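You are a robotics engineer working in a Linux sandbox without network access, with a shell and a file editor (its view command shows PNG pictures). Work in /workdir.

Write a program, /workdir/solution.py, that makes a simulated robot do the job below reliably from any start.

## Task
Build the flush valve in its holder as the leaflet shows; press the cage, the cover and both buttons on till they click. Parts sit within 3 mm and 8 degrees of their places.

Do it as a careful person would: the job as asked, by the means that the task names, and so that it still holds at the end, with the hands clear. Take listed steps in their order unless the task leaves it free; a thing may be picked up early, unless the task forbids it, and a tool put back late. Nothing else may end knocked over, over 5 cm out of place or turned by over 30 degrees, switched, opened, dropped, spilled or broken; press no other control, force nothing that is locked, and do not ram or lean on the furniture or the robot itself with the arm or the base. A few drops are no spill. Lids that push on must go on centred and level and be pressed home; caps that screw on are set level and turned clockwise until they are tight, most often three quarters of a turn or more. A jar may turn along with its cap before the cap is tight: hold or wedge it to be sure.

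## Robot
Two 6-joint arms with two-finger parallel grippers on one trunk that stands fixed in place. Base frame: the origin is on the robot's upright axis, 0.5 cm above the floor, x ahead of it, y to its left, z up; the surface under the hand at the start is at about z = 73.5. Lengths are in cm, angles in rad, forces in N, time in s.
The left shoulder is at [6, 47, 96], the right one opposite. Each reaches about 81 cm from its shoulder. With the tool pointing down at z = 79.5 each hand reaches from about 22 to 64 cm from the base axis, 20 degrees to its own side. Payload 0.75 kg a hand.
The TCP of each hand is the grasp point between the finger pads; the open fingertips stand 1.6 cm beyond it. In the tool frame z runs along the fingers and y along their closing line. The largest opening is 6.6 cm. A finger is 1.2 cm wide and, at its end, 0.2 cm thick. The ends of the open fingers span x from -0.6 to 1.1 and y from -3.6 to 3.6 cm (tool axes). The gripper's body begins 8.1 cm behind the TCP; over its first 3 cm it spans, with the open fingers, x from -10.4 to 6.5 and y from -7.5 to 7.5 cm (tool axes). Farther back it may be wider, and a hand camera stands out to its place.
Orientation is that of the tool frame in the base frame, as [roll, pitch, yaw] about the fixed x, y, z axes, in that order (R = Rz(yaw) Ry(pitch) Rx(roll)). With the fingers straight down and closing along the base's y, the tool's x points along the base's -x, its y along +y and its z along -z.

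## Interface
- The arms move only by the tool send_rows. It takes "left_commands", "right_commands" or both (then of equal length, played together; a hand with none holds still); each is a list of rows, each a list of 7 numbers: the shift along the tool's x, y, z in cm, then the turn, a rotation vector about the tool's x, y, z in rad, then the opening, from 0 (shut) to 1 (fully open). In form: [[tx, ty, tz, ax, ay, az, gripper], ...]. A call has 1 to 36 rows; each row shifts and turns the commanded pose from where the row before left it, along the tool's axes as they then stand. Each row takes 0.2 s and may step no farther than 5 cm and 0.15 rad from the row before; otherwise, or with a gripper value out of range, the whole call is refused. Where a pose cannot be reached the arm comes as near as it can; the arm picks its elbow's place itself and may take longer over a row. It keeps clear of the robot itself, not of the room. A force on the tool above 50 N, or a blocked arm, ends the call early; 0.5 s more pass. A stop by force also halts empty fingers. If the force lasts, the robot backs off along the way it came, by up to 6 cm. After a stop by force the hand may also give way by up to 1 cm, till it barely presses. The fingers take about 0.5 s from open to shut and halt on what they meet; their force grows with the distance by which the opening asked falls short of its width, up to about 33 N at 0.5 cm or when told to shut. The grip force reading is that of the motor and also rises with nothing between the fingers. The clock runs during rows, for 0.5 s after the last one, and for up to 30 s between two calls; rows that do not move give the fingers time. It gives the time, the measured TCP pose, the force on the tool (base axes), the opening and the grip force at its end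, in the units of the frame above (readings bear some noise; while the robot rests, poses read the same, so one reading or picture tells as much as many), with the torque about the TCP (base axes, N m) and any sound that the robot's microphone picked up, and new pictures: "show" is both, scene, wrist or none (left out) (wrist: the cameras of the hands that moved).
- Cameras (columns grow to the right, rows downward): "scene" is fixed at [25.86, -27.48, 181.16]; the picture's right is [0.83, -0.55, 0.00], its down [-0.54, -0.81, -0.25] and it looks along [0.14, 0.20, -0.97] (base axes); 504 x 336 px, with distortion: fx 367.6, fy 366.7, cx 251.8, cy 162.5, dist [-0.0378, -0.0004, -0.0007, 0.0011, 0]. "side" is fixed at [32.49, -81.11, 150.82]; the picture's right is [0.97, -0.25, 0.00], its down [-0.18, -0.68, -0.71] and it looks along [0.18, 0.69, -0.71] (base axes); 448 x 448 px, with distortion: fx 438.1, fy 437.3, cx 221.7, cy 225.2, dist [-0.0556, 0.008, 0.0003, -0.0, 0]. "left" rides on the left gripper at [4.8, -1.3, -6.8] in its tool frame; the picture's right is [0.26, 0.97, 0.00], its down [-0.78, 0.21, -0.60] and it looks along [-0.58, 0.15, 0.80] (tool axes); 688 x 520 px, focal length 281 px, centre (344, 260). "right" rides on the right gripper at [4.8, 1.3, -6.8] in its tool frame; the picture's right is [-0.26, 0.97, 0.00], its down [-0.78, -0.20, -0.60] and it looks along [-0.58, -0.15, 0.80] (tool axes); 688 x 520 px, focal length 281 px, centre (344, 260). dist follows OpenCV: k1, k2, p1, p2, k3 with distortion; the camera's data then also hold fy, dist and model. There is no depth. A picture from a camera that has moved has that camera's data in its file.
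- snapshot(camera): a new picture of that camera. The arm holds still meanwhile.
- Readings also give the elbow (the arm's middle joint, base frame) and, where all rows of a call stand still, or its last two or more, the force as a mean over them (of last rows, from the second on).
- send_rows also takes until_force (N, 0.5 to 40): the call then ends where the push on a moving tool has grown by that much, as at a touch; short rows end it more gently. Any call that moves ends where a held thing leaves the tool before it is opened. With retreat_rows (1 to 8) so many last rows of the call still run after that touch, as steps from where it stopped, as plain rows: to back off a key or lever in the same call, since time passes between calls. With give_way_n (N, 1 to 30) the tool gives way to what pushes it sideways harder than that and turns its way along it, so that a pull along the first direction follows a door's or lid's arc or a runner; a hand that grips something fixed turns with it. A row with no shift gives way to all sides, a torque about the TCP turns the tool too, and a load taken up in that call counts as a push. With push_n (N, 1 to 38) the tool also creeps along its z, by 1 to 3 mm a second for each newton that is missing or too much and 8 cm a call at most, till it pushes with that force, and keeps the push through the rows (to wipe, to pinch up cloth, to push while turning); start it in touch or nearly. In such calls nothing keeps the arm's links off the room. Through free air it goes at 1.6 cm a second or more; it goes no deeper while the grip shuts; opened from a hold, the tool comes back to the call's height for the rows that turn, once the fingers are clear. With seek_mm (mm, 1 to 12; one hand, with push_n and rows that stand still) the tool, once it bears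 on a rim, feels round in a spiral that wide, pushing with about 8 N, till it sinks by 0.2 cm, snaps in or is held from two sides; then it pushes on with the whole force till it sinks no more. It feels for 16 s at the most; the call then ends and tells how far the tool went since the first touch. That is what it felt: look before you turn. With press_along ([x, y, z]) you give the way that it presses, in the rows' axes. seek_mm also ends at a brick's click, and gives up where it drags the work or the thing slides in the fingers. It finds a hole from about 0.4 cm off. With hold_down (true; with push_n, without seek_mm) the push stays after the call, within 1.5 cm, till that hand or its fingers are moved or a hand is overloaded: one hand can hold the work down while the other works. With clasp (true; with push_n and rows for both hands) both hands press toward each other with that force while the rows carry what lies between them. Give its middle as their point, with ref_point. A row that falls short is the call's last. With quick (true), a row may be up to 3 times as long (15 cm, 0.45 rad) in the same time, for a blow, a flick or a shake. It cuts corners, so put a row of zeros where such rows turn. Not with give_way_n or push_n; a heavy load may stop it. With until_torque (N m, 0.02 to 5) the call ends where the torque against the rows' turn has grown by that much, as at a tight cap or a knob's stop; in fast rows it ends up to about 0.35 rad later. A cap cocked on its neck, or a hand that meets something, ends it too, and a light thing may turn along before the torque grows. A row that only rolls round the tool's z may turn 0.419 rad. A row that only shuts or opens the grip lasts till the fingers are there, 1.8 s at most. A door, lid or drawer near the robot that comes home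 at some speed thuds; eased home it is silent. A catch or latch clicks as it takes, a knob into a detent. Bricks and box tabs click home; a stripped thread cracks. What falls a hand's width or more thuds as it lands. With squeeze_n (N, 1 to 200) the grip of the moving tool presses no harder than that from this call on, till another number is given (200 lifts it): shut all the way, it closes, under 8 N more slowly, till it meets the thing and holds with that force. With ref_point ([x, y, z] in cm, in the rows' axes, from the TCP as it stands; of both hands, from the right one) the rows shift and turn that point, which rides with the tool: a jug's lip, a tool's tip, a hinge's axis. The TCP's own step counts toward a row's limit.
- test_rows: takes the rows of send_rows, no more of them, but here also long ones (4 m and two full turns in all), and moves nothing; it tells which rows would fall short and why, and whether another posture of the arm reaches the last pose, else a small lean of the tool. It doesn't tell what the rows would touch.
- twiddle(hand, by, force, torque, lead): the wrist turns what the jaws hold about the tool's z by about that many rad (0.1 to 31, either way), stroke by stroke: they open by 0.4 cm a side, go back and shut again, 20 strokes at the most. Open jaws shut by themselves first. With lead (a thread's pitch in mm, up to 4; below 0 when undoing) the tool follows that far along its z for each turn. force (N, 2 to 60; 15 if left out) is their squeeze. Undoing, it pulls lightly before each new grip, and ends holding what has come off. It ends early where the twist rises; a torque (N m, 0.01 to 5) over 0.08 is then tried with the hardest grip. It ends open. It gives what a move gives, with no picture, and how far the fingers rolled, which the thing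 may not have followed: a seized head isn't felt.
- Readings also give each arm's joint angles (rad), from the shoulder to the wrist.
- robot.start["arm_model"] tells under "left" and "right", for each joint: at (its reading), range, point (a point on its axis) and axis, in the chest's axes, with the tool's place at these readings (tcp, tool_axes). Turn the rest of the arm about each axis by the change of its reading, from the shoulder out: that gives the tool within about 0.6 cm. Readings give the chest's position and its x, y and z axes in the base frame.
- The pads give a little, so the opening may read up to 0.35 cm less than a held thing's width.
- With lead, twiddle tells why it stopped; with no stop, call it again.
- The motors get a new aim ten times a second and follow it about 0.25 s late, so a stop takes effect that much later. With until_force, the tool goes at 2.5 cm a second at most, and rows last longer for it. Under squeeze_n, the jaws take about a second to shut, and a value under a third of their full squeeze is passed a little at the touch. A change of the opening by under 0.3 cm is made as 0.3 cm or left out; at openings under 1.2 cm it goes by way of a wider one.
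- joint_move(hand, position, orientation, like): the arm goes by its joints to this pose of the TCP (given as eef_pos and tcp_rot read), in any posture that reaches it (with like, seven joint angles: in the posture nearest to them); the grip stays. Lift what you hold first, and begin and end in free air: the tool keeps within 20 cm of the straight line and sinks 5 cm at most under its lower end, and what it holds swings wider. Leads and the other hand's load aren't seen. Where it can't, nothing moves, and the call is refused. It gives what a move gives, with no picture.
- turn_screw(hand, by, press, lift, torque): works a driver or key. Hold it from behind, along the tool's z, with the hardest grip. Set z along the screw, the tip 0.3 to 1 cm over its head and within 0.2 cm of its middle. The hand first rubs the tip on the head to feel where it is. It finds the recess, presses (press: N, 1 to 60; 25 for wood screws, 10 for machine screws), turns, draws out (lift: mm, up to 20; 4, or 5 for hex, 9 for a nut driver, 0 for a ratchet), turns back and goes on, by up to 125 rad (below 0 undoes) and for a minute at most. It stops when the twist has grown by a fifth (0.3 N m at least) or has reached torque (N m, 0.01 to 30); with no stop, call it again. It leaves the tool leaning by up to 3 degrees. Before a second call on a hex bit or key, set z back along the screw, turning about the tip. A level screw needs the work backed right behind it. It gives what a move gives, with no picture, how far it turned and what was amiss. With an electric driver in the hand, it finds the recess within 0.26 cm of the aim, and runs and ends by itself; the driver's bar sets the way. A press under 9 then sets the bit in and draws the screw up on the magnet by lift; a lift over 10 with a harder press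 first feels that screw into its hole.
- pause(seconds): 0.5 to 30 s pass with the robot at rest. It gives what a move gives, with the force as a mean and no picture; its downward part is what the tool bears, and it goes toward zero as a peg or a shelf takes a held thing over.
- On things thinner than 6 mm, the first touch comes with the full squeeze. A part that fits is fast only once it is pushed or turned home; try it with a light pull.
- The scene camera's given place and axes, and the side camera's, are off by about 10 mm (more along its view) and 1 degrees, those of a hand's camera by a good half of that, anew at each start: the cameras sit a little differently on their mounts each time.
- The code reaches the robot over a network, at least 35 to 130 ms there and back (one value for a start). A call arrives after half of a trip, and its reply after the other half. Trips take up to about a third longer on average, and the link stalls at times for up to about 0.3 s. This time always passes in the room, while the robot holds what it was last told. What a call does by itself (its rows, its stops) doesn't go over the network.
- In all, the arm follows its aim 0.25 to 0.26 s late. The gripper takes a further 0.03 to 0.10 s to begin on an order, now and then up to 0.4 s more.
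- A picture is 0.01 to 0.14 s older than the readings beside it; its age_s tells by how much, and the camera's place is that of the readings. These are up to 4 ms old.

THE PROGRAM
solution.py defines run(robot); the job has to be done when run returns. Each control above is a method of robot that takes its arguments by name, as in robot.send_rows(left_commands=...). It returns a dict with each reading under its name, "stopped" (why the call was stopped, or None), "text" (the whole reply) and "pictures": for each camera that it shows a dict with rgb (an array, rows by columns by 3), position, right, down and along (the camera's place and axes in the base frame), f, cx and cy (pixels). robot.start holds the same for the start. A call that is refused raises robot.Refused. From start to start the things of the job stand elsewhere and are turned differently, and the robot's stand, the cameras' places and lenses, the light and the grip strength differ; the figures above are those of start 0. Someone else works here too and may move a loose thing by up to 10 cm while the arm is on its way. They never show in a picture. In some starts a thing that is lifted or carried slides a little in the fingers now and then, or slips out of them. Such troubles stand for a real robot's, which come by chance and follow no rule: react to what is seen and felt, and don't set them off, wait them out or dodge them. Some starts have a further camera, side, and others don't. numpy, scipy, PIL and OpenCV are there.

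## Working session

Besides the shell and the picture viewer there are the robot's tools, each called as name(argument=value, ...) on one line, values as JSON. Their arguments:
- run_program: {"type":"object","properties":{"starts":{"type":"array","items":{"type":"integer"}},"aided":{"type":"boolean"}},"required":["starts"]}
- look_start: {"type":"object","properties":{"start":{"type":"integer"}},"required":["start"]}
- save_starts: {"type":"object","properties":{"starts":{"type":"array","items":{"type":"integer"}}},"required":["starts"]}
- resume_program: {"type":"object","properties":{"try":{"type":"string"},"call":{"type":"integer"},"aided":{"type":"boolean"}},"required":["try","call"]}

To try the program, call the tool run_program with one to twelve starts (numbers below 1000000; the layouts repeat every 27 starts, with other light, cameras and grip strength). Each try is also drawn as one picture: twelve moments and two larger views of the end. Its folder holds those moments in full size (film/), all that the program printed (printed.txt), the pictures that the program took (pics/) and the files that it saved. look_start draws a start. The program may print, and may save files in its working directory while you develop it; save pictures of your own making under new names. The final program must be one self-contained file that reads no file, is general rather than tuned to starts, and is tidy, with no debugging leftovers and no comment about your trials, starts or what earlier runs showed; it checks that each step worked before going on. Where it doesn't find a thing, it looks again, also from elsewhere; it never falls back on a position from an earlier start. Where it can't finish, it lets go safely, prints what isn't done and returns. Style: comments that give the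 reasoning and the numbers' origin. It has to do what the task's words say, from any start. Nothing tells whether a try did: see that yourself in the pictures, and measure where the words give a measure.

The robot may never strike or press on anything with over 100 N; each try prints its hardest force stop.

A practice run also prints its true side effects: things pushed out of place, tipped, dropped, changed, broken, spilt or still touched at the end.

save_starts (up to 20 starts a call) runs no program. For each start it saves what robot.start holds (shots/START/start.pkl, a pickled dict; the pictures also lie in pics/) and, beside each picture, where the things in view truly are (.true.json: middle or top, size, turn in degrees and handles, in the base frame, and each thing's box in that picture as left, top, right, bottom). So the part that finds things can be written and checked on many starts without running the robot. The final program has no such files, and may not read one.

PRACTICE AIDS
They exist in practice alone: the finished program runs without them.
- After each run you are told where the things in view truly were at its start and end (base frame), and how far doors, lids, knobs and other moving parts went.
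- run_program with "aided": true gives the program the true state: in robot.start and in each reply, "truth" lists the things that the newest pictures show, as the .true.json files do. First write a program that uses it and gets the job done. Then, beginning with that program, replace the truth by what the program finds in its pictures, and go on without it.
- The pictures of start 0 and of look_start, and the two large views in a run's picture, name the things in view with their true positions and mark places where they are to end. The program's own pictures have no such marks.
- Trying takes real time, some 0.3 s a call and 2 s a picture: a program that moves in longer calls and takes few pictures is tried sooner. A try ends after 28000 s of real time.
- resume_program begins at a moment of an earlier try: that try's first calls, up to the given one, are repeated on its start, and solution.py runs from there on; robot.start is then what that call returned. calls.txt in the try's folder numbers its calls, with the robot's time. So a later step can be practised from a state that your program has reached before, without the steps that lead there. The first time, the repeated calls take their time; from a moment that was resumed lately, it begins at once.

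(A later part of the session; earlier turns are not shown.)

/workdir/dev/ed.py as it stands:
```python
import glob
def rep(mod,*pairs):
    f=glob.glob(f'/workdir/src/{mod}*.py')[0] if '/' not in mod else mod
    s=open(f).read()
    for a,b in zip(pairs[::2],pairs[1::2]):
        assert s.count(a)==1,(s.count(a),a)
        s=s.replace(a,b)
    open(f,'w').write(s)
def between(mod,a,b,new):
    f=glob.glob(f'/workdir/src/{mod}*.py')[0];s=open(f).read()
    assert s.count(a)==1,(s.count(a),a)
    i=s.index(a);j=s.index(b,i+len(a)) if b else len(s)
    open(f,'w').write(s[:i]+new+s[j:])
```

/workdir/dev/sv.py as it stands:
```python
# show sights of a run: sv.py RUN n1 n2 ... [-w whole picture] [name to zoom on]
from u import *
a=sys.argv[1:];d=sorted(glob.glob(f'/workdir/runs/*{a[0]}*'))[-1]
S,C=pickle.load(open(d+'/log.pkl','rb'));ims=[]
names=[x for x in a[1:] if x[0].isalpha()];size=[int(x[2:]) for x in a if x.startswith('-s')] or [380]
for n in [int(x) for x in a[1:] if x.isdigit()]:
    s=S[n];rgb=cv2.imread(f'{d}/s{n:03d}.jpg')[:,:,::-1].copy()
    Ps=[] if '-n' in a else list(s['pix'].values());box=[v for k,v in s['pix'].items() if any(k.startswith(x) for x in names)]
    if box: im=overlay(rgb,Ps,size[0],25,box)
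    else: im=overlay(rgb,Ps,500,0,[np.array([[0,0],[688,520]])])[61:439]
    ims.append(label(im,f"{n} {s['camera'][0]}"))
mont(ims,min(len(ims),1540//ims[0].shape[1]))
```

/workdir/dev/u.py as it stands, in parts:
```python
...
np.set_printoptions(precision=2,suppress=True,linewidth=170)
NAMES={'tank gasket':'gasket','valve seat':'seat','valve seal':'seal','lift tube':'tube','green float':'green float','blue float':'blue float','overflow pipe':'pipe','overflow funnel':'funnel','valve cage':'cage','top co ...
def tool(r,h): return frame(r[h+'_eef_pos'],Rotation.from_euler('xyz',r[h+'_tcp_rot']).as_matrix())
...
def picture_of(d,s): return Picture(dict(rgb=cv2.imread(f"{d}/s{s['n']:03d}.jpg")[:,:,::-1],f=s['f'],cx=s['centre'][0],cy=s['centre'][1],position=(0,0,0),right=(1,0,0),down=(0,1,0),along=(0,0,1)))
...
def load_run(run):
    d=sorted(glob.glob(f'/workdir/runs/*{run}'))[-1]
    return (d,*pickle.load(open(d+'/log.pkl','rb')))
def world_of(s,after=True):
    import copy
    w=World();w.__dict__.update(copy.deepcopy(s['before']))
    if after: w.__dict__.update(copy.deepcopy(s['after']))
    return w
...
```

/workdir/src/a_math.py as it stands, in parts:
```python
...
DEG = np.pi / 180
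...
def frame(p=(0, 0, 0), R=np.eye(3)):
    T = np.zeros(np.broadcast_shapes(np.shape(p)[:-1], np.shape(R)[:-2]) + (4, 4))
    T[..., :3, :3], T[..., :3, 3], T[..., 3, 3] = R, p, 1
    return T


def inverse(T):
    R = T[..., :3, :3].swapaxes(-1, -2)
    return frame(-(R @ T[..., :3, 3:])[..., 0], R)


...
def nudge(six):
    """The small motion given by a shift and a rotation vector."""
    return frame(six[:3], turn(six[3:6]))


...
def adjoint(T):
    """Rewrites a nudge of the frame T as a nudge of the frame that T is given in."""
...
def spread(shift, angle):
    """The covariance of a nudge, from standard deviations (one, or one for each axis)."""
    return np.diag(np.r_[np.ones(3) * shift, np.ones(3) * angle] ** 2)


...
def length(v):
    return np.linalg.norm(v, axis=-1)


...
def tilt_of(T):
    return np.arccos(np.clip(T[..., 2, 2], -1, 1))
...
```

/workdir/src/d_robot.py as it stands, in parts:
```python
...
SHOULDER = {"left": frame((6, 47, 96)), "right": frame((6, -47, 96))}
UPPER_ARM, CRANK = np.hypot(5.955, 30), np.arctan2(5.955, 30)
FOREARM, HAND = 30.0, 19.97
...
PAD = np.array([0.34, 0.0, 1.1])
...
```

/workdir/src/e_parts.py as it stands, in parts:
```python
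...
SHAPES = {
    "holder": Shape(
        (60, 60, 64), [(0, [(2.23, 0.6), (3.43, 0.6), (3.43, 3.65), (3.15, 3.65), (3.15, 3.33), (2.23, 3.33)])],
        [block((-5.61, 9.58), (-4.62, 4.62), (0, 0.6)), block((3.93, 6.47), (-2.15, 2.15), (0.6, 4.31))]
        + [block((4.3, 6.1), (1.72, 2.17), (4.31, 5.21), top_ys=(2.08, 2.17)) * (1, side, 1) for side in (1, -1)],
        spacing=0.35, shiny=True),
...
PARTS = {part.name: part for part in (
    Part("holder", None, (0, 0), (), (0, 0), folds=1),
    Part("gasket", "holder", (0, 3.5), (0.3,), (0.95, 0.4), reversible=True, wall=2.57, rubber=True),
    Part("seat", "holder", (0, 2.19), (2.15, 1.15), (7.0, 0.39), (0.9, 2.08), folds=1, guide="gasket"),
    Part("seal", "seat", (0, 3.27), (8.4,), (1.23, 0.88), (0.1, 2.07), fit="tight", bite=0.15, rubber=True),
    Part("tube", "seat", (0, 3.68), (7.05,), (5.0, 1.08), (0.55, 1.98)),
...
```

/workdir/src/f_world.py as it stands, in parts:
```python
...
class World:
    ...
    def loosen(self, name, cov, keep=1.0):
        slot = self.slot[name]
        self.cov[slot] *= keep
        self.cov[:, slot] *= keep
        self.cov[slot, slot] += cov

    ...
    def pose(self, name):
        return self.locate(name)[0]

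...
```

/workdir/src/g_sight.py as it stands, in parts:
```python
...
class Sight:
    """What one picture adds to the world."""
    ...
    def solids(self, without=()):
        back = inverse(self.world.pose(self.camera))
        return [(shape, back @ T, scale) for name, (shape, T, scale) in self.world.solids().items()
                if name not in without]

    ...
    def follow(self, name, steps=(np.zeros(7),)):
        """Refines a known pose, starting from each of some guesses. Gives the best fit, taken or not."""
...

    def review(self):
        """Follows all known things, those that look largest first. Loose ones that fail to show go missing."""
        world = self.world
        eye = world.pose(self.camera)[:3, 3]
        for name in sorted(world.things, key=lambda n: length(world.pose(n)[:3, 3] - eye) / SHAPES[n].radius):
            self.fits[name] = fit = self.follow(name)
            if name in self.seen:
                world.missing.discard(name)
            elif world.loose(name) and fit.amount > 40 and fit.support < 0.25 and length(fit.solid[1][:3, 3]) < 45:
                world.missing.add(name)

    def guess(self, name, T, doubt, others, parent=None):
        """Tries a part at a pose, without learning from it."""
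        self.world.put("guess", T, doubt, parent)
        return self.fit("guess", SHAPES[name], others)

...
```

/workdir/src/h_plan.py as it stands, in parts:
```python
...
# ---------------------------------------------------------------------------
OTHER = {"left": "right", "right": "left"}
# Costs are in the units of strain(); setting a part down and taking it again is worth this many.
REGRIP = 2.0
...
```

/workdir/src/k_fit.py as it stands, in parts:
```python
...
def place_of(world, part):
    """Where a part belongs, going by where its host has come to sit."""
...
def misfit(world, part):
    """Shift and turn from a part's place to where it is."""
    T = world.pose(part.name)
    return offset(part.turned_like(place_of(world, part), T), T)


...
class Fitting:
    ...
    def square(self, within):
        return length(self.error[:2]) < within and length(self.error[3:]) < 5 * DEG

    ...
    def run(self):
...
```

```bash
cd /workdir && cat src/f_world.py | sed -n 1,149p; cat > /tmp/t2.py <<'E'
from u import *
from k_fit import place_of,misfit
import collections
from multiprocessing import Pool
def one(run):
  d,S,C=load_run(run.split('/')[-1]);done=collections.Counter();res=[]
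  for s in S:
    a=s['before'];side=s['camera'].split()[0]
    held=[n for n in PARTS if a['parent'].get(n)==OTHER[side]]
    if not held or done[held[0]]>=1: continue
    name=held[0];part=PARTS[name]
    if name in('gasket',): continue
    w=world_of(s);e=misfit(w,part)
    if not e[2]<max(part.entries[-1]*w.scale-.45,.25): continue
    done[name]+=1;r=[]
    for k in (0,.5,1,2):
        w=world_of(s,False);si=Sight(w,picture_of(d,s),side)
        A=adjoint(inverse(w.value[name])@frame(PAD))
        w.loosen(name,k*k*A@spread((.1,0,.1),(0,1.5*DEG,0))@A.T)
        si.review()
        r.append(length(misfit(w,part)[:2])*10)
    res.append((name,r))
  return res
out=collections.defaultdict(list)
with Pool(2) as P:
  for res in P.map(one,sorted(glob.glob('/workdir/runs/02[23]*'))):
    for n,r in res: out[n].append(r)
for n,v in out.items(): print(n,len(v),'rms',np.sqrt(np.mean(np.square(v),0)),'max',np.max(v,0))
E
dev/py /tmp/t2.py
```

```text
from e_parts import *  #DEV


# ---------------------------------------------------------------------------
# What is believed about the room: one Kalman filter over the arms' errors, the
# cameras' mounts, the kit's scale and every part's pose. Its frame is the base
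# frame lowered onto the table top.
# ---------------------------------------------------------------------------
# What is left of a tool's error once its arm's constant errors are known.
PLAY = spread(0.05, 0.15 * DEG)


class World:
    """Named poses, each given in its parent's frame, and named numbers, with one covariance."""

    def __init__(self):
        self.value, self.parent, self.slot, self.prior = {}, dict.fromkeys(PARTS), {}, {}
        self.joints, self.gap = {}, {}
        self.missing, self.trust = set(PARTS), dict.fromkeys(PARTS, 1.0)
        # A click that is heard is put down to the part in work.
        self.in_work, self.clicked, self.handled = None, set(), set()
        self.cov = np.zeros((0, 0))
        self.put("scale", np.ones(1), np.eye(1) * 0.04 ** 2)
        # The description puts the table at about 73.5, give or take a centimetre or so.
        self.put("robot", frame(-73.5 * UP), spread((0, 0, 1.2), 0))
        for side, shoulder in SHOULDER.items():
            self.put(side + " shoulder", shoulder, spread((0.4, 0.3, 0.15), 0.3 * DEG), "robot")
            self.put(side + " offsets", np.zeros(6), spread(0.5 * DEG, 3 * DEG))
            self.put(side, frame(), PLAY, side + " shoulder")

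    @property
    def scale(self):
        return self.value["scale"][0]

    @property
    def things(self):
        return [name for name in PARTS if name in self.value]

    def loose(self, name):
        return name != "holder" and self.parent[name] is None

    def footing(self, part, T, shift, angle):
        """The doubt about a part on the table: it may be shifted, turned or rolled, but it touches.

        One that fell near the holder may also lie on its plate, 6 mm higher, or lean on it.
        """
        perched = part.name in self.handled and SHAPES["holder"].distance(
            self.pose("holder")[None], apply(T, part.shape.skin))[0] < 0.5
        lift, lean = (0.4, 10 * DEG) if perched else (0.02, 0.004)
        A = adjoint(inverse(T) @ frame(apply(T, part.shape.middle)))
        rolls = part.folds in (0, 4)
        return A @ spread((shift, shift, lift), (lean, lean, angle)) @ A.T + spread(0, UP * angle * rolls)

    def put(self, name, value, cov, parent=None):
        """Sets an unknown afresh, forgetting what was known of it."""
        if name not in self.slot:
            self.slot[name] = slice(len(self.cov), len(self.cov) + len(cov))
            self.cov = np.pad(self.cov, (0, len(cov)))
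        self.value[name], self.parent[name], self.prior[name] = value, parent, cov
        self.loosen(name, cov, keep=0)

    def loosen(self, name, cov, keep=1.0):
        slot = self.slot[name]
        self.cov[slot] *= keep
        self.cov[:, slot] *= keep
        self.cov[slot, slot] += cov

    def start_over(self):
        """Keeps all values, but is only twice as sure of each as when it was first set."""
        for name, cov in self.prior.items():
            self.loosen(name, cov / 4, keep=0)

    def read_arm(self, side, q, gap):
        """Takes new readings; the play is a new one once the joints have turned by some 15 degrees."""
        keep = np.exp(-length(q - self.joints.get(side, q)) / 0.25)
        self.value[side] = nudge(keep * offset(frame(), self.value[side]))
        self.loosen(side, (1 - keep ** 2) * PLAY, keep)
        self.joints[side], self.gap[side] = q, gap

    def locate(self, name):
        """A frame's pose, and how it is nudged by a change of each unknown."""
        if name is None:
            return frame(), np.zeros((6, len(self.cov)))
        T, J = self.locate(self.parent[name])
        if name in SHOULDER:
            q = self.joints[name] + self.value[name + " offsets"]
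            T, J = T @ tool_at(q), adjoint(inverse(tool_at(q))) @ J
            J[:, self.slot[name + " offsets"]] += jacobian(q)
        J = adjoint(inverse(self.value[name])) @ J
        J[:, self.slot[name]] += np.eye(6)
        return T @ self.value[name], J

    def pose(self, name):
        return self.locate(name)[0]

    def hand_over(self, name, parent):
        """Lets a thing ride on another parent from now on, where it is."""
        (T, J), (P, K) = self.locate(name), self.locate(parent)
        self.value[name], self.parent[name] = inverse(P) @ T, parent
        change = np.eye(len(self.cov))
        change[self.slot[name]] = J - adjoint(inverse(T) @ P) @ K
        self.cov = change @ self.cov @ change.T

    def relabel(self, name, motion):
        """Swaps a part's frame for another in which the part looks the same."""
        self.value[name] = self.value[name] @ motion
        slot, A = self.slot[name], adjoint(inverse(motion))
        self.cov[slot] = A @ self.cov[slot]
        self.cov[:, slot] = self.cov[:, slot] @ A.T

    def seen_from(self, camera, name):
        """A thing's pose in a camera, and how a Fit's seven unknowns depend on those of the filter."""
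        (T, J), (C, K) = self.locate(name), self.locate(camera)
        J = np.r_[J - adjoint(inverse(T) @ C) @ K, np.zeros((1, len(self.cov)))]
        J[6, self.slot["scale"]] = name not in SHOULDER
        return inverse(C) @ T, J

    def learn(self, J, fit):
        reach = self.cov @ J.T
        change = reach @ fit.pull
        self.cov -= reach @ np.linalg.solve(np.eye(7) + fit.information @ (J @ reach + fit.slack),
                                            fit.information) @ reach.T
        self.cov = (self.cov + self.cov.T) / 2
        # The filter is linear: correcting an arm by an angle leaves errors of about its square, 40 cm out.
        bend = sum(np.sum(change[self.slot[side + " offsets"]] ** 2) for side in SHOULDER)
        for name, value in self.value.items():
            step = change[self.slot[name]]
            self.value[name] = value @ nudge(step) if value.ndim == 2 else value + step
            if value.ndim == 2 and self.parent[name] in (None, "robot"):
                self.loosen(name, spread(40 * bend, bend))

    def tool_at(self, side, q):
        """Where the tool truly is when the joints read q."""
        return self.pose(side + " shoulder") @ tool_at(q + self.value[side + " offsets"]) @ self.value[side]

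    def joints_for(self, side, T):
        """What the joints read when the tool truly is at T."""
        T = inverse(self.pose(side + " shoulder")) @ T @ inverse(self.value[side])
        return joints_for(T) - self.value[side + " offsets"]

    def solids(self):
        """Everything that can hide something, by name: shape, pose and scale."""
        found = {name: (SHAPES[name], self.pose(name), self.scale) for name in self.things}
        for side, q in self.joints.items():
            fingers, rest, _ = hand_shapes(self.gap[side])
            links = self.pose(side + " shoulder") @ np.array(joint_frames(q))
            found.update({side: (fingers, self.pose(side), 1), side + " hand": (rest, self.pose(side), 1),
                          side + " upper arm": (LINK, links[1], 1), side + " forearm": (LINK, links[2], 1)})
        return found
seat 21 rms [0.97 0.95 0.95 0.96] max [1.42 1.37 1.36 1.36]
seal 21 rms [1.03 1.02 1.02 1.02] max [3.33 3.33 3.33 3.33]
tube 21 rms [1.18 1.23 1.24 1.24] max [3.86 3.83 3.83 3.83]
green float 21 rms [1.07 1.09 1.13 1.17] max [2.61 2.61 2.65 2.66]
blue float 21 rms [0.7  0.76 0.82 0.86] max [1.2  1.32 1.4  1.48]
cage 21 rms [0.7  0.67 0.7  0.73] max [1.05 1.2  1.52 1.75]
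pipe 20 rms [11.63 11.61 11.61 11.61] max [51.75 51.75 51.75 51.75]
cover 20 rms [0.59 0.6  0.63 0.71] max [1.   1.   1.   1.46]
funnel 20 rms [0.8  0.8  0.82 0.84] max [1.41 1.56 1.73 1.83]
big button 20 rms [0.57 0.6  0.65 0.74] max [0.97 1.06 1.39 1.81]
small button 20 rms [1.03 0.58 0.54 0.57] max [2.4  1.01 0.91 1.07]
```

```bash
cd /workdir && sed -i "s/if name in('gasket',): continue/if name!='pipe': continue/; s/^for n,v in out.items.*/for n,v in out.items(): print(np.round(v,1).T)/; s/done\[held\[0\]\]>=1/done[held[0]]>=2/" /tmp/t2.py && dev/py /tmp/t2.py
```

```text
[[51.7  1.4  1.4  1.4  0.9  0.6  0.9  0.5  0.9  1.1  0.8  0.9  0.9  1.   0.1  0.2  1.5  0.9  1.1  1.2  0.6  0.7  1.1  0.7  3.4  3.9  1.   0.4  1.   1.7  0.7  0.2  0.3
   0.8  1.1  1.3  1.   1.2  0.5  0.6]
 [51.7  1.4  0.5  0.4  0.4  0.3  0.8  0.6  0.5  0.5  0.7  0.7  0.3  0.5  0.3  0.1  0.3  0.9  0.1  0.3  0.   0.2  1.1  0.6  3.5  3.7  0.8  0.4  0.2  0.4  0.4  0.6  0.5
   0.5  0.7  0.9  0.6  0.7  0.2  0.1]
 [51.7  1.4  0.3  0.1  0.3  0.2  0.8  0.6  0.3  0.4  0.7  0.6  0.2  0.5  0.4  0.2  0.5  0.9  0.2  0.1  0.2  0.2  1.1  0.6  3.5  2.9  0.7  0.3  0.4  0.4  0.4  0.7  0.6
   0.6  0.5  0.8  0.5  0.6  0.3  0.1]
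 [51.7  1.4  0.2  0.1  0.3  0.2  0.8  0.7  0.2  0.4  0.7  0.6  0.1  0.5  0.5  0.2  0.6  0.9  0.4  0.4  0.2  0.3  1.1  0.6  3.5  1.8  0.7  0.3  0.4  0.5  0.4  0.8  0.6
   1.1  0.5  0.7  0.4  0.5  0.4  0.2]]
```

```bash
cd /workdir && cat > /tmp/t.py <<'E'
from u import *
from k_fit import place_of,misfit
d,S,C=load_run('023_start120')
for n in (131,132,134,162,256):
    s=S[n];w=world_of(s);si=Sight(w,picture_of(d,s),'right')
    print(n,'scale',round(w.scale,3),'tilt in hand',tilt_of(w.value['pipe'])/DEG, s['truth']['overflow pipe'].get('tilt'), 'world tilt',tilt_of(w.pose('pipe'))/DEG)
    for name in ('pipe','seat','cage','holder'):
        T=w.pose(name)
        f=si.guess(name,T,spread(.4,4*DEG),si.solids({name}))
        if f.support:
            P=T@nudge(f.step)
            cov=np.linalg.inv(f.information+np.diag(1/np.r_[[.4]*3,[4*DEG]*3,.004]**2))
            print('  ',name,round(f.support,2),int(f.amount),(P[:3,3]-T[:3,3])*10,(P[:3,2]-T[:3,2])[:2]/DEG,'sig',np.sqrt(cov.diagonal())[:5]/np.repeat([.1,DEG],3)[:5],round(f.step[6],4))
E
dev/py /tmp/t.py
```

```text
131 scale 0.938 tilt in hand 129.14153109533706 0 world tilt 1.6124848934646392
   pipe 0.71 102 [ 2.01 -1.5  -1.21] [-3.78  2.85] sig [0.47 0.06 0.42 0.07 0.42] -0.0003
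132 scale 0.938 tilt in hand 127.70836218080647 3 world tilt 0.9752673361661969
   pipe 0.75 100 [ 0.64  1.22 -1.1 ] [-1.43 -3.06] sig [0.5  0.06 0.4  0.06 0.36] -0.0002
   seat 0.87 15 [-0.4  -1.33 -0.09] [0.34 0.47] sig [2.77 1.09 1.72 0.68 1.71] 0.0005
   cage 0.81 154 [-0.05 -0.36  0.69] [-0.07 -0.05] sig [0.15 0.7  0.57 0.17 0.09] 0.0003
134 scale 0.938 tilt in hand 127.45049486097811 3 world tilt 0.5192590260307061
   pipe 0.79 103 [ 0.72  1.5  -1.2 ] [-1.45 -2.96] sig [0.5  0.05 0.39 0.04 0.29] -0.0002
   seat 0.7 23 [0.78 0.22 0.45] [-1.59 -0.13] sig [1.62 0.81 1.75 1.9  0.86] 0.0
   cage 0.79 139 [-0.03 -1.63  1.72] [-0.31 -0.52] sig [0.15 0.66 0.61 0.4  0.09] 0.001
   holder 0.81 15 [ 0.49 -0.4   0.97] [1.09 1.63] sig [2.89 0.81 1.85 1.52 0.99] 0.004
162 scale 0.938 tilt in hand 127.09453080919815 4 world tilt 0.4216828609050483
   pipe 0.72 100 [ 1.29  2.66 -1.1 ] [-2.01 -4.02] sig [0.53 0.06 0.4  0.05 0.33] -0.0003
   seat 0.79 42 [-0.14 -0.32  0.18] [0.31 0.16] sig [0.76 0.44 0.75 0.97 0.5 ] 0.0002
   cage 0.76 140 [-0.06 -0.89  1.1 ] [-0.25 -0.74] sig [0.15 0.68 0.63 0.44 0.1 ] 0.0007
   holder 0.83 19 [-0.69 -0.09 -1.88] [ 0.7  -1.02] sig [3.01 0.8  2.61 1.4  0.98] -0.0013
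256 scale 0.937 tilt in hand 122.85995227560754 1 world tilt 3.123651135830858
   pipe 0.72 92 [-0.02 -0.11  0.07] [0.06 0.17] sig [0.69 0.09 0.36 0.06 0.42] 0.0
   seat 0.84 82 [-0.25 -0.25 -0.18] [0.81 0.01] sig [0.61 0.21 0.48 0.32 0.13] 0.0
   cage 0.75 137 [ 0.06  0.45 -0.07] [-0.46  0.17] sig [0.16 0.63 0.44 0.47 0.14] -0.0002
   holder 0.82 57 [-0.18 -0.05 -0.69] [0.46 0.29] sig [0.75 0.25 0.6  0.34 0.25] -0.0002
```

```bash
cd /workdir && cat > /tmp/e.py <<'E'
from ed import *
rep('h_plan','''OTHER = {"left": "right", "right": "left"}
''','')
rep('d_robot','''UPPER_ARM, CRANK =''','''OTHER = {"left": "right", "right": "left"}
UPPER_ARM, CRANK =''')
rep('g_sight','''    def review(self):
''','''    def follow_held(self, name):
        """Follows a part in the other hand. That hand's own camera judges distance by size alone, and
        may miss a slide or pivot between the pads of 1 mm or 2 degrees, which shows well from here."""
        A = adjoint(inverse(self.world.value[name]) @ frame(PAD))
        self.world.loosen(name, A @ spread((0.1, 0, 0.1), (0, 2 * DEG, 0)) @ A.T)
        return self.follow(name, [np.r_[A[:, 4] * pivot * DEG, 0] for pivot in (0, -3, 3)])

    def review(self):
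''','''            self.fits[name] = fit = self.follow(name)
''','''            self.fits[name] = fit = self.follow_held(name) if world.parent[name] == OTHER[self.side] else self.follow(name)
''')
E
dev/py /tmp/e.py; cat > /tmp/t2.py <<'E'
from u import *
from k_fit import place_of,misfit
import collections
from multiprocessing import Pool
def one(run):
  d,S,C=load_run(run.split('/')[-1]);done=collections.Counter();res=[]
  for s in S:
    a=s['before'];side=s['camera'].split()[0]
    held=[n for n in PARTS if a['parent'].get(n)==OTHER[side]]
    if not held or done[held[0]]>=2: continue
    name=held[0];part=PARTS[name]
    w=world_of(s);e=misfit(w,part)
    if not e[2]<max(part.entries[-1]*w.scale-.45,.25) or length(e[:2])>1: continue
    done[name]+=1;r=[length(e[:2])*10]
    w=world_of(s,False);si=Sight(w,picture_of(d,s),side)
    si.review();e2=misfit(w,part)
    r+=[length(e2[:2])*10,length(e[3:5])/DEG,length(e2[3:5])/DEG]
    res.append((name,r))
  return res
out=collections.defaultdict(list)
with Pool(2) as P:
  for res in P.map(one,sorted(glob.glob('/workdir/runs/02[23]*'))):
    for n,r in res: out[n].append(r)
for n,v in out.items(): print(n,len(v),'rms',np.sqrt(np.mean(np.square(v),0)),'max',np.max(v,0))
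d,S,C=load_run('023_start120')
for n in (133,135,137,141,163,181,225,255):
    s=S[n];w=world_of(s,False);si=Sight(w,picture_of(d,s),s['camera'].split()[0])
    si.review();print(n,round(si.fits['pipe'].support,2),10*(w.pose('pipe')-place_of(w,PARTS['pipe']))[:2,3])
E
dev/py /tmp/t2.py
```

```text
gasket 41 rms [1.13 1.1  0.78 0.92] max [3.26 3.18 2.08 2.33]
seat 42 rms [0.87 0.95 0.51 0.79] max [1.42 2.19 1.82 2.37]
seal 41 rms [1.52 1.48 8.69 8.67] max [ 7.46  7.46 26.61 26.89]
tube 42 rms [0.91 0.97 0.73 0.82] max [3.85 3.83 1.94 2.38]
green float 42 rms [0.95 0.96 0.73 1.  ] max [2.6  2.69 2.11 2.37]
blue float 42 rms [0.67 0.79 0.57 1.12] max [1.2  1.55 2.17 3.2 ]
cage 42 rms [0.81 0.8  0.67 0.68] max [1.8  1.67 1.53 1.87]
pipe 40 rms [1.24 0.61 0.95 0.65] max [3.89 1.42 3.45 1.53]
cover 40 rms [0.6  0.61 0.52 0.79] max [1.03 1.   1.27 2.03]
funnel 40 rms [0.94 0.95 1.39 1.78] max [1.73 1.78 6.39 8.49]
big button 40 rms [0.6  0.64 1.26 2.31] max [1.17 1.31 3.41 4.75]
small button 40 rms [1.29 0.71 2.84 4.16] max [3.46 2.68 6.53 8.74]
133 0.86 [3.29 4.45]
135 0.82 [-0.75  4.46]
137 0.8 [1.7  4.51]
141 0.85 [2.24 5.49]
163 0.83 [0.69 5.55]
181 0.81 [1.15 5.54]
225 0.82 [1.75 5.17]
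255 0.78 [-0.5   0.74]
```

```bash
cd /workdir && cat > /tmp/t2.py <<'E'
from u import *
from k_fit import place_of,misfit
import collections
from multiprocessing import Pool
INV={v:k for k,v in NAMES.items()}
def one(run):
  d,S,C=load_run(run.split('/')[-1]);done=collections.Counter();res=[]
  for s in S:
    a=s['before'];side=s['camera'].split()[0]
    held=[n for n in PARTS if a['parent'].get(n)==OTHER[side]]
    if not held or done[held[0]]>=2: continue
    name=held[0];part=PARTS[name]
    w=world_of(s);e=misfit(w,part)
    if not e[2]<max(part.entries[-1]*w.scale-.45,.25) or length(e[:2])>1: continue
    tr=[t for t in C[s['call']-1][3].get('truth',[]) if t['name']==INV[name]]
    if not tr: continue
    tt=tr[0].get('tilt',0);tt=min(tt,180-tt)
    done[name]+=1;r=[tilt_of(w.pose(name))/DEG-tt]
    w=world_of(s,False);si=Sight(w,picture_of(d,s),side)
    si.review()
    r+=[tilt_of(w.pose(name))/DEG-tt,tt]
    res.append((name,r))
  return res
out=collections.defaultdict(list)
with Pool(2) as P:
  for res in P.map(one,sorted(glob.glob('/workdir/runs/02[23]*'))):
    for n,r in res: out[n].append(r)
for n,v in out.items(): print(n,len(v),'rms',np.sqrt(np.mean(np.square(v),0)),'max',np.max(np.abs(v),0))
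E
dev/py /tmp/t2.py
```

```text
gasket 41 rms [0.52 0.66 0.68] max [0.94 1.28 2.  ]
seat 42 rms [0.36 0.58 0.64] max [0.92 2.25 2.  ]
seal 41 rms [4.   3.65 8.14] max [17.96 17.96 28.  ]
tube 42 rms [0.37 0.52 0.71] max [0.77 1.58 2.  ]
green float 42 rms [0.37 0.67 0.74] max [0.88 1.83 2.  ]
blue float 42 rms [0.42 0.82 0.65] max [0.78 1.72 2.  ]
cage 42 rms [0.46 0.54 0.64] max [0.85 1.34 1.  ]
pipe 40 rms [0.65 0.53 0.99] max [2.12 1.06 2.  ]
cover 40 rms [0.42 0.67 0.63] max [0.76 1.92 1.  ]
funnel 40 rms [0.46 0.54 1.64] max [1.66 1.12 8.  ]
big button 40 rms [0.93 1.61 1.02] max [2.74 4.08 2.  ]
small button 40 rms [1.8  2.7  2.17] max [3.25 4.8  4.  ]
```

```bash
cd /workdir && cat > /tmp/e.py <<'E'
from ed import *
between('g_sight','    def follow_held','    def review','''    def follow_held(self, name):
        """Follows a part in the other hand, whose own camera judges distance by size alone.

        That one may miss a slide between the pads of 1 mm, or a pivot of the long pipe by 2 degrees.
        """
        A, pivot = adjoint(inverse(self.world.value[name]) @ frame(PAD)), SHAPES[name].height * DEG / 6
        self.world.loosen(name, A @ spread((0.1, 0, 0.1), (0, pivot, 0)) @ A.T)
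        return self.follow(name, [np.r_[A[:, 4] * pivot * k, 0] for k in (0, -1.5, 1.5)])

''')
E
dev/py /tmp/e.py; dev/py /tmp/t2.py; grep -n "== small\|SETBACK\|plan small\|gap " runs/023_start116/log.txt | tail -22 | cut -c1-140; W=140 dev/lg 023_start139 160 225 'settle|sink' 
```

```text
gasket 41 rms [0.52 0.52 0.68] max [0.94 0.97 2.  ]
seat 42 rms [0.36 0.48 0.64] max [0.92 1.05 2.  ]
seal 41 rms [4.   3.99 8.14] max [17.96 17.96 28.  ]
tube 42 rms [0.37 0.47 0.71] max [0.77 1.43 2.  ]
green float 42 rms [0.37 0.38 0.74] max [0.88 0.92 2.  ]
blue float 42 rms [0.42 0.44 0.65] max [0.78 0.81 2.  ]
cage 42 rms [0.46 0.52 0.64] max [0.85 1.11 1.  ]
pipe 40 rms [0.65 0.53 0.99] max [2.12 1.06 2.  ]
cover 40 rms [0.42 0.43 0.63] max [0.76 0.78 1.  ]
funnel 40 rms [0.46 0.48 1.64] max [1.66 1.57 8.  ]
big button 40 rms [0.93 0.94 1.02] max [2.74 2.91 2.  ]
small button 40 rms [1.8  1.84 2.17] max [3.25 3.08 4.  ]
505:541 gap 3.73 expected 3.92 32.90
534:572 gap 2.13 expected 2.17 33.50
568:606 == small button
569:606 plan small button left tilt 30 stops 0 costs 0.06 2.62
574:614 gap 3.08 expected 3.13 33.00
625:664 plan small button left askew 190.00 tilt 50.00 15.35 2.43
628:670 SETBACK small button no grip reaches it
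629:670 plan small button left askew 190.00 tilt 50.00 15.79 2.41
632:676 SETBACK small button no grip reaches it
633:676 plan small button left tilt 30 stops 0 costs 14.18 2.67
638:688 gap 4.64 expected 3.13 32.90
639:690 SETBACK small button the fingers missed it
649:711 plan small button left tilt 25 stops 0 costs 15.79 3.57
654:724 gap 4.43 expected 3.13 33.00
655:726 SETBACK small button the fingers missed it
665:747 plan small button left askew 190.00 tilt 50.00 16.37 2.40
668:752 SETBACK small button no grip reaches it
669:752 plan small button left askew 190.00 tilt 50.00 16.38 2.40
672:758 SETBACK small button no grip reaches it
673:758 plan small button left tilt -25 stops 0 costs 14.97 4.16
678:770 gap 3.08 expected 3.13 33.50
699:786 == small button
167 #78 l 4 gasket:0.27/0.8 seal:0.39/0.8
167 refit in hand 0.47 1.80
167 in hand change [-0.1 -5.1 1.9 -14.9 1.5 0.5] 1.45
168 #79 r 9 seal:0.61/2.6
168 error [-0.4 -0.5 -1.5 1.9 -3.1 0.1] [-0.8 -0.8 -1.5 -11.1 -0.4 -0. ]
171 #80 l 6 seal:0.33/1.0
172 #81 r 10
172 placed [3.3 6.6] [0.1 -0.3 -1.1 -7.4 0.4 0. ]
172 plan seal right tilt 80 stops 0 costs 3.32 3.50
175 #82 r 4 seal:0.37/1.9
179 #83 r 5 gasket:0.43/3.2
184 gap 2.90 expected 1.76 8.80
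186 SETBACK seal the fingers missed it
188 #84 r 9
188 plan seal left tilt 80 stops 0 costs 3.78 3.41
191 #85 l 4 seal:0.40/2.1
194 #86 l 6 gasket:0.58/5.1
199 gap 2.95 expected 1.76 8.80
201 SETBACK seal the fingers missed it
204 #87 r 9
204 plan seal left tilt 45 stops 0 costs 3.22 4.76
207 #88 l 9 gasket:0.38/1.7
210 #89 l 6 gasket:0.26/1.8 seal:0.33/1.8
213 gap 1.65 expected 1.76 9.70
214 #90 l 7 gasket:0.31/1.3 seal:0.51/1.7
214 in hand change [-0. -0. 1.9 0.1 -0.6 0. ] 1.65
216 #91 l 7 gasket:0.27/1.3 seal:0.52/0.4
217 #92 r 11 seal:0.72/1.8
217 error [-0.1 -0.4 0.6 -6.7 -0.1 -0. ] [-0.2 -0.8 0.1 -6.6 -0.1 -0. ]
220 #93 l 8 gasket:0.31/1.2 seal:0.53/1.8
220 in hand change [0. 0.1 0.6 -2.6 1.3 0. ] 1.65
221 #94 r 11 seal:0.83/0.8
221 error [0.1 0.5 0.4 0.7 -1.3 0. ] [-0.2 -0.2 0.3 -1.8 -0. -0. ]
224 #95 l 10
225 #96 r 11
225 placed [7.1 7.9] [-0. -0.8 0.2 -2.3 0.4 0. ]
225 == tube
225 plan tube left tilt 60 stops 0 costs 0.00 1.92
```

```bash
cd /workdir && W=140 dev/lg 023_start116 606 666 'settle'; W=140 dev/lg 023_start116 758 790 'settle'; python3 dev/sv.py 023_start116 238 239 240 241 "small button" -n -s300; cp /tmp/a.png /tmp/b.png; python3 dev/sv.py 023_start139 79 80 81 83 seal -n -s300; python3 -c "
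import cv2,numpy as np
a,b=cv2.imread('/tmp/a.png'),cv2.imread('/tmp/b.png');cv2.imwrite('/tmp/a.png',np.vstack([b,a]))"
```

```text
606 #222 r 6
606 placed [7.8 7.3] [0.4 -0.3 -0.3 -0.9 -1.4 0.6]
606 == small button
606 plan small button left tilt 30 stops 0 costs 0.06 2.62
609 #223 l 6
612 #224 l 2
614 gap 3.08 expected 3.13 33.00
616 #225 l 5 small button:0.82/1.2
616 travel room 1.07 3.13 1.07
619 #226 l 6 small button:0.84/1.1
619 in hand change [0.4 0.1 0.1 0.4 -2.3 -0.7] 3.08
620 #227 r 11 small button:0.52/1.7
620 error [0.2 -2.4 32.5 -0.2 -0. 0.3] [1.5 -2. 33. 0.4 -2.2 -0.9]
621 sink 0 [1.7 -0.1 20.1 0.2 -0.7 0.2] [6.0, -5.5, -0.2] 3.08
622 sink 0 [1.4 0.3 12.5 0.2 -0.5 0.4] [6.8, -4.8, 0.5] 3.08
623 #228 l 6 small button:0.83/0.9
624 #229 r 11 small button:0.61/1.8
624 error [1.4 0.3 12.5 0.2 -0.5 0.4] [2. 0.1 12.7 0.1 -1. -0.2]
628 sink 0 [-1.3 -2.8 5.5 -0.4 0.9 0.7] [2.0, -0.2, 9.5] 3.08
629 sink 2 [-0.9 -1.7 2. -0.8 0.2 0.1] [-2.3, 2.3, 2.5] 3.08
630 sink 3 [-1.2 -2.6 2.3 -0.5 0.3 -0.1] [1.3, -0.3, 3.9] 3.08
631 sink 4 [-0.6 -0.8 1.6 -0.1 0.2 0.4] [1.4, -1.7, 7.0] 3.08
633 #230 l 6 small button:0.76/1.7
633 in hand change [-1.2 -0.2 -0.5 -0.6 -0.2 1.2] 3.08
634 #231 r 11 small button:0.45/1.3
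634 error [-0.9 -1.2 1.9 -0.2 0.4 0.6] [-1.8 -1.1 1. -0.9 -0.1 1.8]
635 sink 0 [-1.5 -1. 1.4 -0.2 0.3 0.2] [-6.6, 6.3, 0.3] 3.08
636 sink 4 [-1.1 -0.6 0.8 -0.1 0.6 0.3] [2.3, -2.1, 11.2] 3.08
637 sink 5 [-1.3 -1.2 1.1 -0.2 0.2 0. ] [-3.2, 3.6, 6.2] 3.08
638 sink 9 [-1.1 -0.3 0.8 -0.6 0.4 0.3] [-0.1, -0.4, 9.9] 3.08
639 sink 12 [-1.4 -0.9 0.8 -0.2 -0. -0.1] [-2.8, 3.3, 14.7] 3.08
640 sink 16 [-0.7 -0.3 0.6 -0.4 0.1 0.2] [4.7, -2.7, 12.9] 3.08
641 sink 20 [-0.9 -0.1 0.2 -0.5 0.1 0. ] [-4.7, 4.6, 19.6] 3.08
642 sink 20 [-1.2 -0.3 0.2 -0.5 0.2 0. ] [-0.5, 0.1, 20.0] 3.08
644 #232 l 6 small button:0.84/2.5
644 in hand change [-1.5 -0.3 -0.6 -0.1 5.5 0.7] 3.08
645 #233 r 11 small button:0.50/1.0
645 error [-2.1 -2.6 1.8 -0.7 0.7 0.4] [-3. -2.7 0.7 -0.8 6.1 0.9]
647 sink 0 [-2.5 0.1 4.8 -0.2 0.4 0.2] [-7.5, 5.6, -0.5] 3.08
648 sink 1 [-2.1 0.3 4.4 -0.3 0.4 0. ] [-0.6, -0.7, 4.7] 3.08
649 sink 4 [-1.4 1. 3.5 -0.1 0.2 -0.2] [-5.0, 4.6, 7.8] 3.08
650 sink 5 [-1.6 0.9 0.6 -0.1 0.1 -0.1] [-0.6, 0.4, 9.1] 3.08
651 sink 4 [-2. -0.6 0.6 -0.4 0.4 0.2] [2.7, -2.3, 11.0] 3.08
652 sink 8 [-1.8 1. 0.2 -0.3 0.4 0.1] [2.2, -1.2, 14.2] 3.08
653 sink 11 [-1.8 0.9 0.2 -0.3 0.4 0.1] [-6.0, 5.3, 13.0] 3.08
654 sink 15 [-2. 0. 0.1 -0.4 0. -0.1] [-6.1, 4.4, 16.0] 3.08
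655 sink 18 [-1.5 1.4 -0.1 -0.6 0.2 -0.1] [1.5, -1.2, 17.8] 3.08
656 sink 22 [-1.9 1.1 -0.4 -0.2 -0. -0. ] [-4.9, 5.6, 20.6] 3.08
657 !! {'heard': 'snap'}
657 sink 25 [-2.4 0.3 -1.1 -0.6 0.2 0.1] [5.8, -3.1, 28.8] 3.08
659 #234 l 5 cover:0.38/2.4 funnel:0.75/5.1 small button:0.82/0.8
660 #235 r 11 small button:0.41/1.0
660 error [-5.2 -0.5 0.8 -0.5 1. 0.1] [-7.2 -1. -1. -0.9 1.3 0.6]
663 #236 l 6
664 #237 r 10 small button:0.36/1.6
664 placed [7.6 3.5] [-4.8 -0.4 -4.9 0.8 4.3 -1.5]
664 plan small button left askew 190.00 tilt 50.00 15.35 2.43
758 #267 l 11
758 SETBACK small button no grip reaches it
758 plan small button left tilt -25 stops 0 costs 14.97 4.16
760 #268 l 7
765 #269 l 6 small button:0.33/1.7
770 gap 3.08 expected 3.13 33.50
771 #270 l 4 cover:0.27/2.5 funnel:0.15/1.4 small button:0.58/3.1
771 in hand change [-2.7 0.6 1.8 0.8 1.2 -0.5] 3.08
773 #271 l 3 cover:0.27/1.3 funnel:0.17/1.5 small button:0.55/1.1
773 in hand change [-0.5 -0.1 1. -0.7 1.7 -0.3] 3.08
774 #272 r 10 cover:0.37/2.8 cage:0.61/4.5 small button:0.45/1.5
774 error [-6.8 2.3 -2.6 1. 4.2 -2. ] [-7.4 1.8 -2.6 0.7 6.1 -2.3]
776 #273 l 5 cover:0.41/2.0 funnel:0.81/5.3 small button:0.52/1.0
777 #274 r 10 small button:0.38/0.6
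777 error [-7.4 2.7 -2.5 0.9 5.9 -2.3] [-7.9 2.3 -2.4 -0.3 6.8 -2.4]
780 #275 l 6
781 #276 r 10 small button:0.36/2.2
781 choose [5.9 7.7 7. 6.9]
781 placed [7.1 7.8] [0.4 -0.7 -1.3 -1.7 -3.4 -0.9]
783 #277 l 11
786 #278 r 12
786 inspect funnel [9.1 8.5] [0.9 0.3 0.7 -0.1 -0. -0. ]
786 inspect big button [7.7 8.4] [0.4 0.1 -0.2 -0.1 -1.9 0.7]
786 inspect small button [7.7 7.4] [-0. -0.1 -0.1 0. -0.1 -1.3]
786 == funnel
786 == big button
786 == small button
788 sim 1112.50 real 2042.52 pictures 279
```

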